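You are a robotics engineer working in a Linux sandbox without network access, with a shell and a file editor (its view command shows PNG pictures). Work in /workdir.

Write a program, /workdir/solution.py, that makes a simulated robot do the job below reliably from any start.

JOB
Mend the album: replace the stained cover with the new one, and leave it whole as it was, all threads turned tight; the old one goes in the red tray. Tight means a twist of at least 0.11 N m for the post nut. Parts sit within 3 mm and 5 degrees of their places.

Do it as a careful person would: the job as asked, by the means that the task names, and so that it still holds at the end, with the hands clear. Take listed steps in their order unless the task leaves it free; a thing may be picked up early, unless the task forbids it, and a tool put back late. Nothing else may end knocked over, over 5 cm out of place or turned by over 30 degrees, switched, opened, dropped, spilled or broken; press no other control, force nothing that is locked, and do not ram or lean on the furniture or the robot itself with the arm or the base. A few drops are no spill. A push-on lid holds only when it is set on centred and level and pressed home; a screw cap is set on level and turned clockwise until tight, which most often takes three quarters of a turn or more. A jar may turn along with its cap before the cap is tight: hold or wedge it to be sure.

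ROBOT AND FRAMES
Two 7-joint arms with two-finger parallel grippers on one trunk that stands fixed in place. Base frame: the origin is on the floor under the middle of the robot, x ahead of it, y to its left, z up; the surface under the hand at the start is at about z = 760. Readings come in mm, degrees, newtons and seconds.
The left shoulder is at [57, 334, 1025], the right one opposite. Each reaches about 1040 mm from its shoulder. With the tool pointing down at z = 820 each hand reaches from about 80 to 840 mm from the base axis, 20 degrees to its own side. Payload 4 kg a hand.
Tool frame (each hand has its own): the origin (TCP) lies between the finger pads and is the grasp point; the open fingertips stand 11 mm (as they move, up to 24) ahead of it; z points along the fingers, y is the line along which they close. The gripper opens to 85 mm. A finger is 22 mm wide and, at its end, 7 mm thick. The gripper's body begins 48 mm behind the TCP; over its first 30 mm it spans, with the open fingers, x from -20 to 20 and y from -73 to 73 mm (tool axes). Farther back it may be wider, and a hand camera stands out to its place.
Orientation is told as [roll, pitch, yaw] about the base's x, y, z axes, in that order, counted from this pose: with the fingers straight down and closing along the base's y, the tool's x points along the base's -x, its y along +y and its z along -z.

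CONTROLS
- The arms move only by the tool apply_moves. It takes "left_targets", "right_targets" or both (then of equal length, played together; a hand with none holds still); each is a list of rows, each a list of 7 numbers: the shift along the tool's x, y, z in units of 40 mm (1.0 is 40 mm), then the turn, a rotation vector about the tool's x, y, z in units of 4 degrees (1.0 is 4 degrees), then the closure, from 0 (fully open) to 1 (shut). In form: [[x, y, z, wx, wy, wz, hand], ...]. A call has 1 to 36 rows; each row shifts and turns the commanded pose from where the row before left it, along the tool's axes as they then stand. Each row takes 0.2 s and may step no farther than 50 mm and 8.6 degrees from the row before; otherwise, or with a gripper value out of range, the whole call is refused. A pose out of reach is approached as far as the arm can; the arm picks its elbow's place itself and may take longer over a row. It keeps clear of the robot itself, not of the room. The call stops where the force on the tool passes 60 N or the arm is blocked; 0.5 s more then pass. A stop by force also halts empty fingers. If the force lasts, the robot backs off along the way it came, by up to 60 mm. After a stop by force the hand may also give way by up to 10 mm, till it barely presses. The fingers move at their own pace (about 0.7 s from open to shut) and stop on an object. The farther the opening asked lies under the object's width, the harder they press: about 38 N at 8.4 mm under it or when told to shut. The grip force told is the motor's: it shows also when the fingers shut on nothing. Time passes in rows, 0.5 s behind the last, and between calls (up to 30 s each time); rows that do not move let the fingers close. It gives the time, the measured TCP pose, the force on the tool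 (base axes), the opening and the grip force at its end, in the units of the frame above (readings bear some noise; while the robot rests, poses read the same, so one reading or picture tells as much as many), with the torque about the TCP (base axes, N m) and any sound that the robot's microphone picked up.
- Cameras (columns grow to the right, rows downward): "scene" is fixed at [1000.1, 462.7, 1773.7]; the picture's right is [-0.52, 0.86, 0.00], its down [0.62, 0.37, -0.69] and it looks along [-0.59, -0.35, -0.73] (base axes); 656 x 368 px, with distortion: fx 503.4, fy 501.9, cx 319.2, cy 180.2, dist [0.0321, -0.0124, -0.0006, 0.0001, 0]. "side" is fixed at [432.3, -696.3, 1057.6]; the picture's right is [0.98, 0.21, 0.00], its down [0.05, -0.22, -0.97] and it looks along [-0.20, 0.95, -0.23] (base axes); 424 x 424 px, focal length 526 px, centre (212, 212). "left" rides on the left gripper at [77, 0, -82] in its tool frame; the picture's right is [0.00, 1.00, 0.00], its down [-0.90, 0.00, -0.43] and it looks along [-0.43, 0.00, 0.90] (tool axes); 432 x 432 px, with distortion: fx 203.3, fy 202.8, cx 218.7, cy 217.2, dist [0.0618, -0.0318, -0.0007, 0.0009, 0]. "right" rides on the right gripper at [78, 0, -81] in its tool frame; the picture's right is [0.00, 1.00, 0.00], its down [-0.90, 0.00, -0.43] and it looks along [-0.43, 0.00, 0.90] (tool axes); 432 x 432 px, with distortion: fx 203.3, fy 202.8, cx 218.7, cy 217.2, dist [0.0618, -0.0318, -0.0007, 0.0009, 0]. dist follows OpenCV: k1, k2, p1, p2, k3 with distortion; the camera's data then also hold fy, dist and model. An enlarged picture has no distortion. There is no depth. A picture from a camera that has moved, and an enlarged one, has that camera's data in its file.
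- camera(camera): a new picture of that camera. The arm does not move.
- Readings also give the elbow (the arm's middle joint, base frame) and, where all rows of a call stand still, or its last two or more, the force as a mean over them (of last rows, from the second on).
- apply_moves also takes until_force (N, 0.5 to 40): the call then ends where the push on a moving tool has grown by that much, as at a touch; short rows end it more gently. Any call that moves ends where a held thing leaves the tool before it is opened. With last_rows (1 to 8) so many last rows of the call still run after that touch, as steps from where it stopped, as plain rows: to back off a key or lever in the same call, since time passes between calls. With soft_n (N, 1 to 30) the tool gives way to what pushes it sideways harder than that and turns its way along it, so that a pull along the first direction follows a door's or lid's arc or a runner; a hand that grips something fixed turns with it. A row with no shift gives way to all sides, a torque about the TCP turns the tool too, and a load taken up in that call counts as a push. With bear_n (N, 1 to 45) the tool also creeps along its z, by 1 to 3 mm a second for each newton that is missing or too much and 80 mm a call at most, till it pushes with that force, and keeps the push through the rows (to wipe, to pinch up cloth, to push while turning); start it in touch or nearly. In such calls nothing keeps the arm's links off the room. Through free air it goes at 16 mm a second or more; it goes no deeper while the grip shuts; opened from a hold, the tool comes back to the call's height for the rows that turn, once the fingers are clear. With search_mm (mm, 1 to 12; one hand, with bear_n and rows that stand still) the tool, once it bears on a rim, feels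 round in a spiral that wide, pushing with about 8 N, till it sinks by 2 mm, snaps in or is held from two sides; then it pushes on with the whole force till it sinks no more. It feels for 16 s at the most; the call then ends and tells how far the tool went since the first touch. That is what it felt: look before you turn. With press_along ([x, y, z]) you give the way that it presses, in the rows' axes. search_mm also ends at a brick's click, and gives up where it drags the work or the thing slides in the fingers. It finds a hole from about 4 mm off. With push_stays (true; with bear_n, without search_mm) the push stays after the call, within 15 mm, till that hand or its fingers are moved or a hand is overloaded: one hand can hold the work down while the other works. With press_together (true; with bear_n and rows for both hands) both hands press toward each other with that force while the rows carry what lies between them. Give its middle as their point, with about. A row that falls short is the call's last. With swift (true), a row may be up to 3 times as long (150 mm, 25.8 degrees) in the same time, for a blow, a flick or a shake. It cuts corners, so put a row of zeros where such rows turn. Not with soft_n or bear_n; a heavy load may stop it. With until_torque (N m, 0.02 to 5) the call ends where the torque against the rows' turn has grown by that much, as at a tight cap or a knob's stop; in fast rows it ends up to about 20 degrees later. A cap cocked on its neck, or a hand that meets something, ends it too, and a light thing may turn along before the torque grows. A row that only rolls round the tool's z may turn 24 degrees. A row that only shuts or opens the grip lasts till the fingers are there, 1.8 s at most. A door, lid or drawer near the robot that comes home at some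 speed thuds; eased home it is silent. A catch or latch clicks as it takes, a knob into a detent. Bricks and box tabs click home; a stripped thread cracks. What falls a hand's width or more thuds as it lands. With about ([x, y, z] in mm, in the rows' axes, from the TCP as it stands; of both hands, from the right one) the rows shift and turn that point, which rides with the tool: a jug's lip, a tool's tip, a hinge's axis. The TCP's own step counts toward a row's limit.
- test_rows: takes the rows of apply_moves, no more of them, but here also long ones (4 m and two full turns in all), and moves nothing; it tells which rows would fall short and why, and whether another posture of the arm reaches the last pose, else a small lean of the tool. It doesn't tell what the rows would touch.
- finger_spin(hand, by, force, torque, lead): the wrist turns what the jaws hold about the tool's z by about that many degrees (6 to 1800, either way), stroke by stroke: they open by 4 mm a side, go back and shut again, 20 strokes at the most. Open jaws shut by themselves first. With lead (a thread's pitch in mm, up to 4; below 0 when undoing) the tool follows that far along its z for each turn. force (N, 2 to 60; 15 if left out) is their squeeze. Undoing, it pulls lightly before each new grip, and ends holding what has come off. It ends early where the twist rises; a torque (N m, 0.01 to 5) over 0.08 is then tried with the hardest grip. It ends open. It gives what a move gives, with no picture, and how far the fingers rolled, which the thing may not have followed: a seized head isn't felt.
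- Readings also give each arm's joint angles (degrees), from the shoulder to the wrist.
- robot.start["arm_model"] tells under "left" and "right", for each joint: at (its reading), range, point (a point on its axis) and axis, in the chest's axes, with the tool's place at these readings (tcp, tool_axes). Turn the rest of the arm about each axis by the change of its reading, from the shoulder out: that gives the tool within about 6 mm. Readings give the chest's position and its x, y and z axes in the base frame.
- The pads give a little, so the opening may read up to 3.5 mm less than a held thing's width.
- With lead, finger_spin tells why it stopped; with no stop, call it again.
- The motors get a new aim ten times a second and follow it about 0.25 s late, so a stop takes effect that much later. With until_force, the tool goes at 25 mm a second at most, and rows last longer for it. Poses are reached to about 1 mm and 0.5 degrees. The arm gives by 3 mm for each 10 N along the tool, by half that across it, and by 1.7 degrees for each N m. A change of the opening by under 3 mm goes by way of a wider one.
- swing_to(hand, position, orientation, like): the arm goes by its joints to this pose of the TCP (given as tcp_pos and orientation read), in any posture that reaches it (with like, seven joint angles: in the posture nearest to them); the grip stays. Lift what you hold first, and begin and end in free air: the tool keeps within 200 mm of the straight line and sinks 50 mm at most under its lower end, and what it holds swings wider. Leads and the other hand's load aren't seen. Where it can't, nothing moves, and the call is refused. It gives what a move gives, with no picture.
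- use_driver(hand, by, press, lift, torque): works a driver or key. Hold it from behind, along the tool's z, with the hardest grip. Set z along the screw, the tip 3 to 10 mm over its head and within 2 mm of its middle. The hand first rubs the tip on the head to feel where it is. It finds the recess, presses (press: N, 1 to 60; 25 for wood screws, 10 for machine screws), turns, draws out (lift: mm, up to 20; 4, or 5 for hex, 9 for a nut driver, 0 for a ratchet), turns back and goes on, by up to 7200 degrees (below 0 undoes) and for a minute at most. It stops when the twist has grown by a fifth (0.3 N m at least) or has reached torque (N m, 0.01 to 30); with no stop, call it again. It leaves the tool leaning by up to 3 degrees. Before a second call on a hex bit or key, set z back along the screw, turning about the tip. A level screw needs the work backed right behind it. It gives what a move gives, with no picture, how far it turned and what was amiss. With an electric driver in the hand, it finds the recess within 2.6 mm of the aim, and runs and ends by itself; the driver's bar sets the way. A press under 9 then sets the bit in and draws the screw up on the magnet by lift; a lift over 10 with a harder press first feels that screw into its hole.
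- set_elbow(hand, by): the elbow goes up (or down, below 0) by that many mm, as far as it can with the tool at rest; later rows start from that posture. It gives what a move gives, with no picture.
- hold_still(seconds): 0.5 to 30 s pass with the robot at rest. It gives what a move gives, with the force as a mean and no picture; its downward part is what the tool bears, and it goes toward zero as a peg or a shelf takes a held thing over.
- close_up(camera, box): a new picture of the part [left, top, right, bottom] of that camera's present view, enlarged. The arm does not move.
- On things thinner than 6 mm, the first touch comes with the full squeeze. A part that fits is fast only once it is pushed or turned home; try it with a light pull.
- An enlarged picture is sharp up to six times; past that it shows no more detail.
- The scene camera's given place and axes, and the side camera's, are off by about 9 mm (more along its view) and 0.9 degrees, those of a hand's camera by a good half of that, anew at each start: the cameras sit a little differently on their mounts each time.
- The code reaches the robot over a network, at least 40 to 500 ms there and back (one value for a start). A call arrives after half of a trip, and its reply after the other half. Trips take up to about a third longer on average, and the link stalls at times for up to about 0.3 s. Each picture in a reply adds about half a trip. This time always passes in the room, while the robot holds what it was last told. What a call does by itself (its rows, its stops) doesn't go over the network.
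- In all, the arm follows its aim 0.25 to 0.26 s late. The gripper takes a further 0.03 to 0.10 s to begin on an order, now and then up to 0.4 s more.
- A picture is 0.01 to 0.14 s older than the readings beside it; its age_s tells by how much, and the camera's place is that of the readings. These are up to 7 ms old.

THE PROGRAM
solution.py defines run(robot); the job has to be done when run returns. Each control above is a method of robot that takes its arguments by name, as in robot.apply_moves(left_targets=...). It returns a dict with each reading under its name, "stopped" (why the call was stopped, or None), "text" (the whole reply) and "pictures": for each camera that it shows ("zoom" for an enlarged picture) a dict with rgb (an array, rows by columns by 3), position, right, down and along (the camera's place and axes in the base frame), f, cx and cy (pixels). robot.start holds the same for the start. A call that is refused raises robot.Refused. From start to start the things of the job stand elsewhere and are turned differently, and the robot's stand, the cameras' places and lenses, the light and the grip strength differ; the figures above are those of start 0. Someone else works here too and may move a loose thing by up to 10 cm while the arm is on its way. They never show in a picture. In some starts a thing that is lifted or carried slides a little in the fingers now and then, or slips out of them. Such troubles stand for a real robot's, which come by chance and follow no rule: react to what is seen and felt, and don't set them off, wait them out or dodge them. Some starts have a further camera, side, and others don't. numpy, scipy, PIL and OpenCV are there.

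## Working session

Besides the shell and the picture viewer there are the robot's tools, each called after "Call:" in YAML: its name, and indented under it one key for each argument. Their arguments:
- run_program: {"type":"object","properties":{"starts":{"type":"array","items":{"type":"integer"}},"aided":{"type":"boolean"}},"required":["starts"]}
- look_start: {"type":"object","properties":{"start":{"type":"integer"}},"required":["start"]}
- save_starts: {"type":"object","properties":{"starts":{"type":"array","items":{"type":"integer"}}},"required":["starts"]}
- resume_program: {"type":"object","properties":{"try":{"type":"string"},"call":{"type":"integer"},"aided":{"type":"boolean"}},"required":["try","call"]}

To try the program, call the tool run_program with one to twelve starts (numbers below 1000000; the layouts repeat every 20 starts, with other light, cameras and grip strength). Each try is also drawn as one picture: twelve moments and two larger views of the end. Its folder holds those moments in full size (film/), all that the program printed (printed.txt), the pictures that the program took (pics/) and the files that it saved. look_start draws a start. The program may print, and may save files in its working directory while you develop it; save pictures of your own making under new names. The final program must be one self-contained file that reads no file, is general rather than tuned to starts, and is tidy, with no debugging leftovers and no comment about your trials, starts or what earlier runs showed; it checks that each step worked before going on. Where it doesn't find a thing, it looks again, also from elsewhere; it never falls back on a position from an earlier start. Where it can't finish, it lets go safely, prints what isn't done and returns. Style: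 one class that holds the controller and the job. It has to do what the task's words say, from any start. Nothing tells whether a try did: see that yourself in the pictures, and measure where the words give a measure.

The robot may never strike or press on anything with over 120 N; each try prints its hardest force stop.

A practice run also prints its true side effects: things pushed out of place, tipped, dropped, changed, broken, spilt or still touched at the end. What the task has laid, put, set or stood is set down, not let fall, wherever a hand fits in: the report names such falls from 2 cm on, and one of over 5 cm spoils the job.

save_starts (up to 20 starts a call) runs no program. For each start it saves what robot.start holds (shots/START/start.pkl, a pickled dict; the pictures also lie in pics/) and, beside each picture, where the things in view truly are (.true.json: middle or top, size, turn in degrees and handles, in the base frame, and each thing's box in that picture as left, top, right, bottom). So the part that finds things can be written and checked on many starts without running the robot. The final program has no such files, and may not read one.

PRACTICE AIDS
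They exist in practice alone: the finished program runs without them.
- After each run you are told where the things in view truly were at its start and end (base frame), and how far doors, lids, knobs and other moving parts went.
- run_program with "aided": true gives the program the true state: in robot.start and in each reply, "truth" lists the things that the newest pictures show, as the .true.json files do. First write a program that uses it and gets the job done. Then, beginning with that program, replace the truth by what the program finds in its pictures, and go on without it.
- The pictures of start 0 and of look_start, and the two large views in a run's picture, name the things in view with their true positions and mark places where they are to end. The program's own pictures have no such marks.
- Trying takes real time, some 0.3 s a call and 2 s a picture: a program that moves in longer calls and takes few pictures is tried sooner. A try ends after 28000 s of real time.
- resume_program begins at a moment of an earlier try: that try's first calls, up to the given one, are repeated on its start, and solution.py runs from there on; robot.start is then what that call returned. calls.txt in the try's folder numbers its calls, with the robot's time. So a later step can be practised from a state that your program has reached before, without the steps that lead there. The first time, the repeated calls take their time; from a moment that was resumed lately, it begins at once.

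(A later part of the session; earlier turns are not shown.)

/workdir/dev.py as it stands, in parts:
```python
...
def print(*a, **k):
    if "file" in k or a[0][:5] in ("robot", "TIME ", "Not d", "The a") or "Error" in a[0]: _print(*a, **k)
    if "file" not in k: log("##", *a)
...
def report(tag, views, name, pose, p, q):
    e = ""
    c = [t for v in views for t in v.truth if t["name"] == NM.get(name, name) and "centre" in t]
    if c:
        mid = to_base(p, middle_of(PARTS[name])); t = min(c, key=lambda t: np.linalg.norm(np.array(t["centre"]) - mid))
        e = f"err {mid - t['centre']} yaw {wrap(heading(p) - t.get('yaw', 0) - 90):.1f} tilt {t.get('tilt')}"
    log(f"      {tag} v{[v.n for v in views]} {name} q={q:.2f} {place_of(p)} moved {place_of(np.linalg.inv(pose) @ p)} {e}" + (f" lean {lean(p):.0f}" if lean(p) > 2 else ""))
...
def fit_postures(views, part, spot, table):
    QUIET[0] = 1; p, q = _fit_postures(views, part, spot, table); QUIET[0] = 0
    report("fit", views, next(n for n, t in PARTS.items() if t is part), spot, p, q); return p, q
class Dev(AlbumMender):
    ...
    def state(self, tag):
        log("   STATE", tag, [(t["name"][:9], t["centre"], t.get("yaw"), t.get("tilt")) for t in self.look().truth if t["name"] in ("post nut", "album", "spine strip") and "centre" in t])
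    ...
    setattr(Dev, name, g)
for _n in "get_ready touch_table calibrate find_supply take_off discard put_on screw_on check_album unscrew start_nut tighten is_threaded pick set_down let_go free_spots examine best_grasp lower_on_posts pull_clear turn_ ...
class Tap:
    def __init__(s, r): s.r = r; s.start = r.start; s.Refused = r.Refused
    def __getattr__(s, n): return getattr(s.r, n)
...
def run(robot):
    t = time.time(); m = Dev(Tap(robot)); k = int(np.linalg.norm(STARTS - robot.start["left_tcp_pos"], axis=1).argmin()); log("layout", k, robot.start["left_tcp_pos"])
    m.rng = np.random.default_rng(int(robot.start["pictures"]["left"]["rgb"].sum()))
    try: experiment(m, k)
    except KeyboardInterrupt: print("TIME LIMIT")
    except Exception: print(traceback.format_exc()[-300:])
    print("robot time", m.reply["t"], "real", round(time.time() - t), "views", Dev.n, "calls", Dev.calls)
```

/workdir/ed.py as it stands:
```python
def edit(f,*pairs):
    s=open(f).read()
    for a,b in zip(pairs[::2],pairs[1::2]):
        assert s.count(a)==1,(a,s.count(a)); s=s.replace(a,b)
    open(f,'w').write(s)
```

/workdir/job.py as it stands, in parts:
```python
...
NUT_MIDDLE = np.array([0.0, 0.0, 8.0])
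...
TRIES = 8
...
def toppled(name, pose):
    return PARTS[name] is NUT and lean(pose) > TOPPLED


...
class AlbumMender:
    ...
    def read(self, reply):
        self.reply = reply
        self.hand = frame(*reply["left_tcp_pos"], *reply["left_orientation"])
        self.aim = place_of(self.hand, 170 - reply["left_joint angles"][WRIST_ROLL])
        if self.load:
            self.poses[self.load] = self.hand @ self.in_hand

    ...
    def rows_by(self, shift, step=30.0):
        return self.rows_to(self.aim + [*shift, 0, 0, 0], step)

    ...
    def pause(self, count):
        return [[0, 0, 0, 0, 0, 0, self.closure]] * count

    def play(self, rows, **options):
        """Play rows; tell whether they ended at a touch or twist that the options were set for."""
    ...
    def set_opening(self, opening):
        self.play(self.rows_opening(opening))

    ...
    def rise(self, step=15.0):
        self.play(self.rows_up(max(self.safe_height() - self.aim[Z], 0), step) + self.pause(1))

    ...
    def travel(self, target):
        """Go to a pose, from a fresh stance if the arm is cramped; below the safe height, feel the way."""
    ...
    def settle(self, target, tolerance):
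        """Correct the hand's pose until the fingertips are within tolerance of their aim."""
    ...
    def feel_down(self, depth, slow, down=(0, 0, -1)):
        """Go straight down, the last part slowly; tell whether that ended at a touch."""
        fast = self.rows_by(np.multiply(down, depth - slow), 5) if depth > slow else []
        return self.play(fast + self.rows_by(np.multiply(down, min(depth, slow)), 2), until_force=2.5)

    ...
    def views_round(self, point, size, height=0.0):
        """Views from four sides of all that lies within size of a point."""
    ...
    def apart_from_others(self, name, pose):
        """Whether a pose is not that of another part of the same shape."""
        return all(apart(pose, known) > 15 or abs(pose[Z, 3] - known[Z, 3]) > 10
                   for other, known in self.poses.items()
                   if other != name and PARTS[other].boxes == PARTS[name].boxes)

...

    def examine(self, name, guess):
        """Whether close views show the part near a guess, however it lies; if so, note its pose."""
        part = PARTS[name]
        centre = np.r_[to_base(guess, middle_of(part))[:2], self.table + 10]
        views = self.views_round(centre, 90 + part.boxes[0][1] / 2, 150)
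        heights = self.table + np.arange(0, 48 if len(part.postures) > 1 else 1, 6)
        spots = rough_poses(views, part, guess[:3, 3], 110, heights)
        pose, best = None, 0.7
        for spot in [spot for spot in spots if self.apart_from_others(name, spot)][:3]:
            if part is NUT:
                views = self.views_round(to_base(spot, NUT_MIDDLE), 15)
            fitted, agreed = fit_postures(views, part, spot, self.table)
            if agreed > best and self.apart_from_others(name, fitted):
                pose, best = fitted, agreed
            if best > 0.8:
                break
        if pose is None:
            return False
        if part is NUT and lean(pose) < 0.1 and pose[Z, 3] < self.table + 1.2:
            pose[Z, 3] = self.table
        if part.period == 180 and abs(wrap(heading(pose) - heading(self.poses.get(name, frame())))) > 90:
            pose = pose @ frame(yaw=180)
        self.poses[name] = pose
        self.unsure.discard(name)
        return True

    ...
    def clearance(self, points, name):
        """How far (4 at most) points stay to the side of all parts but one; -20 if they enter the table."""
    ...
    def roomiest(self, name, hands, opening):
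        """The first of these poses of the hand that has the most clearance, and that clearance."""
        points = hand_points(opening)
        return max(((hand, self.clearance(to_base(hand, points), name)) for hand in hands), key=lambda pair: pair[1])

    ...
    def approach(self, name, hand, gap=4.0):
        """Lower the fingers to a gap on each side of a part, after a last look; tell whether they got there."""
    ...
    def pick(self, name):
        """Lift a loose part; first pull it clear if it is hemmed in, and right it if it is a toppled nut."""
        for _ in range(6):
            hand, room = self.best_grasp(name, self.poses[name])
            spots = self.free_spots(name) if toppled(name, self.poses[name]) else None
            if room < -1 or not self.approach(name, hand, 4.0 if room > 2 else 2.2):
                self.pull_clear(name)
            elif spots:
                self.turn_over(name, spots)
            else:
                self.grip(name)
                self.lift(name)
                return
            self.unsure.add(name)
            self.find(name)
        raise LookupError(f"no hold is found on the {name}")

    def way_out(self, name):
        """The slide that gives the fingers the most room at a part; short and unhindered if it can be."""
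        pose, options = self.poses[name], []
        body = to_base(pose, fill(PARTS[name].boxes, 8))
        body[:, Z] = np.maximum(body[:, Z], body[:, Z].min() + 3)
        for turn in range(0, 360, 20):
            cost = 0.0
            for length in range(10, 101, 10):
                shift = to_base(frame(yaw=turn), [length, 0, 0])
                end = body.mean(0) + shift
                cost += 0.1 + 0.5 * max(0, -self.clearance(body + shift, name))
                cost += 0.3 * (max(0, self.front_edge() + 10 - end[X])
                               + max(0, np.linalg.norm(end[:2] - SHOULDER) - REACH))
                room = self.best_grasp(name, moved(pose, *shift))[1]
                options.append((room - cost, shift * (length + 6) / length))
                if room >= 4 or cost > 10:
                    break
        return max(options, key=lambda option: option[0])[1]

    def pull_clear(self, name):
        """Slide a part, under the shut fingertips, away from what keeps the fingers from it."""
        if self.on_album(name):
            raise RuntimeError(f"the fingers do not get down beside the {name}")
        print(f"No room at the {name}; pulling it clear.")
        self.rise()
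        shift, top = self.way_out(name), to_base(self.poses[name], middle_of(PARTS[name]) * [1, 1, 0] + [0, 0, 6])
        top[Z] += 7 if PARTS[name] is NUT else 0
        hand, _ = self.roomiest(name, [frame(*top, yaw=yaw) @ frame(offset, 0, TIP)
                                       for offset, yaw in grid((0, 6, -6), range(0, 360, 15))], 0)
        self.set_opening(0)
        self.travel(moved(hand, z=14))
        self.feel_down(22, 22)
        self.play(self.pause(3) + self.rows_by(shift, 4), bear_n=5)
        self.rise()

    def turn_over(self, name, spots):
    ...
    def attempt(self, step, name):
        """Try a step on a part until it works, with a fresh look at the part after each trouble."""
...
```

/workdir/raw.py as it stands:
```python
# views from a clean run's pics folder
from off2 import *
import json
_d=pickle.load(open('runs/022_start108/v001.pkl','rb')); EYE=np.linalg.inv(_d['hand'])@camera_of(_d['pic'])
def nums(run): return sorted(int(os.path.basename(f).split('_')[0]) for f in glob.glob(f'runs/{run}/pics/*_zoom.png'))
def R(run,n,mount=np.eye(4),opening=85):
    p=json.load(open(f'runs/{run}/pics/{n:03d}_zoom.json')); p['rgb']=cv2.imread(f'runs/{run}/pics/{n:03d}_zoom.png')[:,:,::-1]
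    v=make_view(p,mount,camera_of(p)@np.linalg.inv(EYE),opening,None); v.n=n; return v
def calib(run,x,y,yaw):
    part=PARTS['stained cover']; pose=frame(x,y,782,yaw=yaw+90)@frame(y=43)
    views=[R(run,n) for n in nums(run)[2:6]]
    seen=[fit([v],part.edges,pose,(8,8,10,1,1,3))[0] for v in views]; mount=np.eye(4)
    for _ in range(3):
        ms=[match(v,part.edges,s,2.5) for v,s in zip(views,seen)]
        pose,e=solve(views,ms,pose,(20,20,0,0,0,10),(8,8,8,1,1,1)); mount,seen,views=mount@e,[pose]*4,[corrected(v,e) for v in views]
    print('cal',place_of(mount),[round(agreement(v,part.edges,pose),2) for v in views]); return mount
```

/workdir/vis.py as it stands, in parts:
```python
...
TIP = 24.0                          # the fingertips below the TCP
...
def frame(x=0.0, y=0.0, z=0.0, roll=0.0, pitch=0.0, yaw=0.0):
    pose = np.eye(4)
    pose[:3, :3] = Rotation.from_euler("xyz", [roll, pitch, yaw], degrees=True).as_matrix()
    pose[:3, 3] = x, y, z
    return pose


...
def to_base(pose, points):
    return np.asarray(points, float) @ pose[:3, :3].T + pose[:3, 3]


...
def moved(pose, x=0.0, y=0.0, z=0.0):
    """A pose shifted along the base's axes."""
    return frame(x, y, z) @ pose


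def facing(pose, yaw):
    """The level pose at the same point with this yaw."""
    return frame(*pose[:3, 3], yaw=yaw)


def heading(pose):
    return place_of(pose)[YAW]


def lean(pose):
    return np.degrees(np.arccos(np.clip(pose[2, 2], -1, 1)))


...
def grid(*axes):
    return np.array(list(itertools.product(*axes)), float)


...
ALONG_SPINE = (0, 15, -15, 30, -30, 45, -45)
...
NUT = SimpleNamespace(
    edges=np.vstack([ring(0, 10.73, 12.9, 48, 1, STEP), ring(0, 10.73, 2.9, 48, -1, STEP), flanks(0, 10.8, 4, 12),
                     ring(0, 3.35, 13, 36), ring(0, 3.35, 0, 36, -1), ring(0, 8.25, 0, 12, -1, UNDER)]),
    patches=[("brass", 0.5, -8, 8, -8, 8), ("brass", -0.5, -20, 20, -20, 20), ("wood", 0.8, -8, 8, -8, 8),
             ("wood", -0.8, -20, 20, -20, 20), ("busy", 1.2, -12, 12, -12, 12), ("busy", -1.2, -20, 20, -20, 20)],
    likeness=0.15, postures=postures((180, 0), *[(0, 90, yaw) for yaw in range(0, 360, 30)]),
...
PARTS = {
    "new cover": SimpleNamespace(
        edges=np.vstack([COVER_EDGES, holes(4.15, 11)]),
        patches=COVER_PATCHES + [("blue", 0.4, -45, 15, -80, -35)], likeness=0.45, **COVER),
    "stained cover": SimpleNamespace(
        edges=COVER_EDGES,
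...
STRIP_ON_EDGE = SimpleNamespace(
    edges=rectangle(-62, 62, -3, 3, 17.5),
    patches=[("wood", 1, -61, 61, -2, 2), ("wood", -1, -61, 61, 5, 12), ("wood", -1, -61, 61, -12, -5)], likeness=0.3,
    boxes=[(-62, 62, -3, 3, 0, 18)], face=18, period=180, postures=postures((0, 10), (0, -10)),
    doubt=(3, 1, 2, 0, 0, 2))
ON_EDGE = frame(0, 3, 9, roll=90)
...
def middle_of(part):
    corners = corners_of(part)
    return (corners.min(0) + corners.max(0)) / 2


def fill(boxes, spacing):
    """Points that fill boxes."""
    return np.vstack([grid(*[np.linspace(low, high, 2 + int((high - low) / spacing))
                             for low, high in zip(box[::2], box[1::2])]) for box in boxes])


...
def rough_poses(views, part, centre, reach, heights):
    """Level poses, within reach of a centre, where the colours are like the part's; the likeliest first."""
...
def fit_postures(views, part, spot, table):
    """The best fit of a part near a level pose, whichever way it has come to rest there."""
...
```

```bash
cd /workdir && python - <<'E'
from ed import edit
edit('job.py',
'''    def examine(self, name, guess):
        """Whether close views show the part near a guess, however it lies; if so, note its pose."""
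        part = PARTS[name]
        centre = np.r_[to_base(guess, middle_of(part))[:2], self.table + 10]
        views = self.views_round(centre, 90 + part.boxes[0][1] / 2, 150)
        heights = self.table + np.arange(0, 48 if len(part.postures) > 1 else 1, 6)
        spots = rough_poses(views, part, guess[:3, 3], 110, heights)
        pose, best = None, 0.7
        for spot in [spot for spot in spots if self.apart_from_others(name, spot)][:3]:
            if part is NUT:
                views = self.views_round(to_base(spot, NUT_MIDDLE), 15)
            fitted, agreed = fit_postures(views, part, spot, self.table)
            if agreed''','''    def candidates(self, name, guess):
        """Poses that a part may have near a guess, each with how well close views bear it out."""
        part = PARTS[name]
        centre = np.r_[to_base(guess, middle_of(part))[:2], self.table + 10]
        views = self.views_round(centre, 90 + part.boxes[0][1] / 2, 150)
        heights = self.table + np.arange(0, 48 if len(part.postures) > 1 else 1, 6)
        spots = rough_poses(views, part, guess[:3, 3], 110, heights)
        for spot in [spot for spot in spots if self.apart_from_others(name, spot)][:3]:
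            closer = self.views_round(to_base(spot, NUT_MIDDLE), 15) if part is NUT else views
            yield fit_postures(closer, part, spot, self.table)
        if name == "strip":
            for spot in rough_poses(views, STRIP_ON_EDGE, guess[:3, 3], 110, heights)[:2]:
                pose, agreed = fit_postures(views, STRIP_ON_EDGE, spot, self.table)
                yield pose @ ON_EDGE, agreed - 0.1

    def examine(self, name, guess):
        """Whether the part is found near a guess, however it lies; if so, note its pose."""
        part, pose, best = PARTS[name], None, 0.7
        for fitted, agreed in self.candidates(name, guess):
            if agreed''',
'''            if room < -1 or not self.approach(name, hand, 4.0 if room > 2 else 2.2):
                self.pull_clear(name)
''','''            if name == "strip" and lean(self.poses[name]) > 65:
                self.knock_over(name)
            elif room < -1 or not self.approach(name, hand, 4.0 if room > 2 else 2.2):
                self.pull_clear(name)
''',
'''        """Lift a loose part; first pull it clear if it is hemmed in, and right it if it is a toppled nut."""
        for _ in range(6):''','''        """Lift a loose part; first right it if it lies wrong, and pull it clear if it is hemmed in."""
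        for _ in range(TRIES):''',
'''        body[:, Z] = np.maximum(body[:, Z], body[:, Z].min() + 3)
        for turn''','''        if not toppled(name, pose):   # once off what it leans on, it lies level
            pose = frame(*pose[:2, 3], body[:, Z].min(), yaw=heading(pose))
        body[:, Z] = np.maximum(body[:, Z], body[:, Z].min() + 3)
        for turn''',
'''        shift, top = self.way_out(name), to_base(self.poses[name], middle_of(PARTS[name]) * [1, 1, 0] + [0, 0, 6])
        top[Z] += 7 if PARTS[name] is NUT else 0
        hand, _ = self.roomiest(name, [frame(*top, yaw=yaw) @ frame(offset, 0, TIP)
                                       for offset, yaw in grid((0, 6, -6), range(0, 360, 15))], 0)
        self.set_opening(0)
        self.travel(moved(hand, z=14))
        self.feel_down(22, 22)
        self.play(self.pause(3) + self.rows_by(shift, 4), bear_n=5)
        self.rise()
''','''        shift, middle = self.way_out(name), to_base(self.poses[name], middle_of(PARTS[name]))
        hand, _ = self.roomiest(name, [frame(*middle, yaw=yaw) @ frame(offset, 0, TIP + 3)
                                       for offset, yaw in grid((0, 6, -6), range(0, 360, 15))], 0)
        self.set_opening(0)
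        self.travel(moved(hand, z=17))
        self.feel_down(27, 27)
        self.play(self.pause(3) + self.rows_by(shift, 4), bear_n=5)
        self.rise()

    def knock_over(self, name):
        """Tip the strip off its edge with the shut fingertips, toward the side with more room."""
        print(f"The {name} stands on edge; laying it flat.")
        middle = facing(self.poses[name] @ frame(*middle_of(PARTS[name])), heading(self.poses[name]))
        lying = fill(PARTS[name].boxes, 8) - (0, 12, 6)
        side = max((middle, middle @ frame(yaw=180)), key=lambda way: self.clearance(to_base(way, lying), name))
        hand, room = self.roomiest(name, [side @ frame(offset, 13, TIP + 4) for offset in ALONG_SPINE], 0)
        if room < 0:
            self.pull_clear(name)
            return
        self.set_opening(0)
        self.travel(hand)
        self.settle(hand, 1.0)
        self.play(self.rows_by(-15 * side[:3, Y], 2) + self.pause(2))
        self.rise()
''')
edit('dev.py','''way_out swing"''','''way_out swing knock_over"''',
'''    report("fit", views, next(n for n, t in PARTS.items() if t is part), spot, p, q); return p, q''',
'''    report("fit", views, next((n for n, t in PARTS.items() if t is part), "strip"), spot, p @ ON_EDGE if part is STRIP_ON_EDGE else p, q); return p, q''',
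'''s.r = r; s.start = r.start;''','''s.r = r; s.start = r.start if "left" in r.start.get("pictures", {}) else r.camera(camera="left");''',
'''int(robot.start["pictures"]["left"]["rgb"].sum())''','''int(m.robot.start["pictures"]["left"]["rgb"].sum())''')
E
cat > x5.py <<'E'
def experiment(m, k):
    m.limit = m.reply["t"] + 700
    m.state("begin")
    m.attempt(m.get_ready, "stained cover"); m.attempt(m.find, "tray"); m.attempt(m.find_supply, "new cover")
    for n, p in (("near nut", (428, 100)), ("far nut", (491, 63)), ("strip", (444, 45))):
        m.poses[n] = frame(*p, m.table); m.unsure.add(n)
    for n in ("near nut", "far nut"): m.attempt(m.find, n)
    m.attempt(m.take_off, "strip"); m.state("end")
E
cat vis.py job.py dev.py x5.py > solution.py; python -c "import ast;ast.parse(open('solution.py').read())"; sed -n 300,310p runs/024_start203/calls.txt
```

```text
300 696.5 s apply_moves
301 698.5 s apply_moves
302 699.6 s apply_moves
303 702.7 s apply_moves
304 704.1 s apply_moves
305 705.4 s apply_moves
306 707.0 s apply_moves
307 710.0 s apply_moves
308 710.2 s close_up
309 713.6 s apply_moves
310 713.9 s close_up
```

Call:
resume_program:
  try: "024_start203"
  call: 307
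  aided: true

```text
start 203: the program crashed; ended at 705 s after 1 calls; force stops 0; side effects: none; picture: runs/025_start203/film.png
truly, at the start (base frame, mm): album middle [488.0, -36.0, 784.0], turned -104.0 degrees; new cover middle [545.0, 131.0, 777.0], turned -105.0 degrees; spine strip middle [499.0, 6.0, 796.0], turned -104.0 degrees; post nut middle [458.0, 16.0, 805.0], turned -104.0 degrees; post nut middle [540.0, -4.0, 805.0], turned -104.0 degrees; stained cover middle [488.0, -36.0, 787.0], turned -104.0 degrees; red tray top [477.0, -220.0, 764.0], turned -90.0 degrees; red tray middle [477.0, -220.0, 771.0], turned -90.0 degrees; cover rest middle [545.0, 131.0, 766.0], turned -15.0 degrees; blank board middle [715.0, -130.0, 761.0], turned 2.0 degrees
truly, at the end (base frame, mm): album middle [482.0, -42.0, 784.0], turned -99.0 degrees; new cover middle [545.0, 131.0, 777.0], turned -105.0 degrees; spine strip middle [489.0, 1.0, 796.0], turned -99.0 degrees; post nut middle [427.0, 100.0, 766.0], turned 144.0 degrees; post nut middle [489.0, 60.0, 766.0], turned -156.0 degrees; stained cover middle [482.0, -42.0, 787.0], turned -99.0 degrees; red tray top [477.0, -220.0, 764.0], turned -90.0 degrees; cover rest middle [545.0, 131.0, 766.0], turned -15.0 degrees; cover board middle [715.0, 120.0, 761.0], turned -87.0 degrees
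Traceback (most recent call last):
  File "solution.py", line 1384, in run
    t = time.time(); m = Dev(Tap(robot)); k = int(np.linalg.norm(STARTS - robot.start["left_tcp_pos"], axis=1).argmin()); log("layout", k, robot.start["left_tcp_pos"])
                         ~~~^^^^^^^^^^^^
  File "solution.py", line 533, in __init__
    self.read(robot.start)
    ~~~~~~~~~^^^^^^^^^^^^^
  File "solution.py", line 542, in read
    self.hand = frame(*reply["left_tcp_pos"], *reply["left_orientation"])
                       ~~~~~^^^^^^^^^^^^^^^^
KeyError: 'left_tcp_pos'
```

```bash
cd /workdir && ls -la && wc -l vis.py job.py dev.py x*.py
```

```text
total 17528
drwxr-xr-x   6 agent agent    4096 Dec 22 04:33 .
drwxr-xr-x  22 root  root     4096 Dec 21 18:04 ..
-rw-r--r--   1 agent agent    2589 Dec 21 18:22 base.py
-rw-r--r--   1 agent agent     688 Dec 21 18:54 col.py
-rw-r--r--   1 agent agent    6479 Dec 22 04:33 dev.py
-rw-r--r--   1 agent agent    4304 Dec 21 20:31 dims.py
-rw-r--r--   1 agent agent    5162 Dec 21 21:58 e1.py
-rw-r--r--   1 agent agent    1411 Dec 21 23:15 e2.py
-rw-r--r--   1 agent agent    6062 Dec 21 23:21 e3.py
-rw-r--r--   1 agent agent     172 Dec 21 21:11 ed.py
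-rw-r--r--   1 agent agent    1226 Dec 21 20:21 exp.py
-rw-r--r--   1 agent agent   62562 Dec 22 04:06 final_024.py
-rw-r--r--   1 agent agent    3960 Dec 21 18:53 fit0.py
-rw-r--r--   1 agent agent    1508 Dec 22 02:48 fk.py
-rw-r--r--   1 agent agent     958 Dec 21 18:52 geo.py
-rw-r--r--   1 agent agent   41934 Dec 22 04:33 job.py
-rw-r--r--   1 agent agent   30934 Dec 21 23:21 job_018.py
-rw-r--r--   1 agent agent   40166 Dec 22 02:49 job_022.py
-rwxr-xr-x   1 agent agent     235 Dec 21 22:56 lg
-rw-r--r--   1 agent agent     196 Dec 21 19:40 m007.pkl
-rw-r--r--   1 agent agent     256 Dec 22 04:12 m203.npy
-rw-r--r--   1 agent agent 4611426 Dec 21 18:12 m_left.png
-rw-r--r--   1 agent agent 4351542 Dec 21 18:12 m_right.png
-rw-r--r--   1 agent agent 3718557 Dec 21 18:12 m_scene0.png
-rw-r--r--   1 agent agent 3726844 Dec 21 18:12 m_scene1.png
-rw-r--r--   1 agent agent    4000 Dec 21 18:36 mech.py
-rw-r--r--   1 agent agent     810 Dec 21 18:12 mont.py
-rw-r--r--   1 agent agent    1012 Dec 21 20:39 mounts.pkl
-rw-r--r--   1 agent agent    1109 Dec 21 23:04 mv.py
-rw-r--r--   1 agent agent    2025 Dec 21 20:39 off.py
-rw-r--r--   1 agent agent    1577 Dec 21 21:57 off2.py
drwxr-xr-x   2 agent agent    4096 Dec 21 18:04 pics
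-rw-r--r--   1 agent agent    1109 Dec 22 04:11 raw.py
drwxr-xr-x 103 agent agent    4096 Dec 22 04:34 runs
drwxr-xr-x  22 agent agent    4096 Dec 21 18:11 shots
-rw-r--r--   1 agent agent   71467 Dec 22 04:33 solution.py
-rw-r--r--   1 agent agent    1630 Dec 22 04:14 st.py
-rw-r--r--   1 agent agent    1353 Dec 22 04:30 st2.py
drwxr-xr-x   3 agent agent    4096 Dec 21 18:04 start0
-rw-r--r--   1 agent agent     756 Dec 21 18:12 summ.py
-rw-r--r--   1 agent agent  962111 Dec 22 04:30 t.png
-rw-r--r--   1 agent agent     807 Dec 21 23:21 t1.py
-rw-r--r--   1 agent agent    1342 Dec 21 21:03 t10.py
-rw-r--r--   1 agent agent     977 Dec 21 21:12 t11.py
-rw-r--r--   1 agent agent     401 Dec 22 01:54 t2.py
-rw-r--r--   1 agent agent     748 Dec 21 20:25 t3.py
-rw-r--r--   1 agent agent    1043 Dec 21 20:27 t4.py
-rw-r--r--   1 agent agent    1181 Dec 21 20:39 t5.py
-rw-r--r--   1 agent agent     504 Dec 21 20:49 t6.py
-rw-r--r--   1 agent agent     699 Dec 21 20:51 t7.py
-rw-r--r--   1 agent agent     956 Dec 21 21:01 t8.py
-rw-r--r--   1 agent agent    1566 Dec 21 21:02 t9.py
-rw-r--r--   1 agent agent     575 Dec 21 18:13 tile.py
-rw-r--r--   1 agent agent    1275 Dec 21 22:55 tl.py
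-rw-r--r--   1 agent agent     762 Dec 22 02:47 tq.py
-rw-r--r--   1 agent agent   22611 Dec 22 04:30 vis.py
-rw-r--r--   1 agent agent   19700 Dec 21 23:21 vis_018.py
-rw-r--r--   1 agent agent   22061 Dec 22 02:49 vis_022.py
-rw-r--r--   1 agent agent   15741 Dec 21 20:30 vis_old.py
-rw-r--r--   1 agent agent    3369 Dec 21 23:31 x1.py
-rw-r--r--   1 agent agent    1241 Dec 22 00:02 x2.py
-rw-r--r--   1 agent agent     175 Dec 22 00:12 x3.py
-rw-r--r--   1 agent agent     681 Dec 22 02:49 x4.py
-rw-r--r--   1 agent agent     443 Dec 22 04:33 x5.py
  457 vis.py
  848 job.py
   84 dev.py
   56 x1.py
   18 x2.py
    4 x3.py
    8 x4.py
    8 x5.py
 1483 total
```

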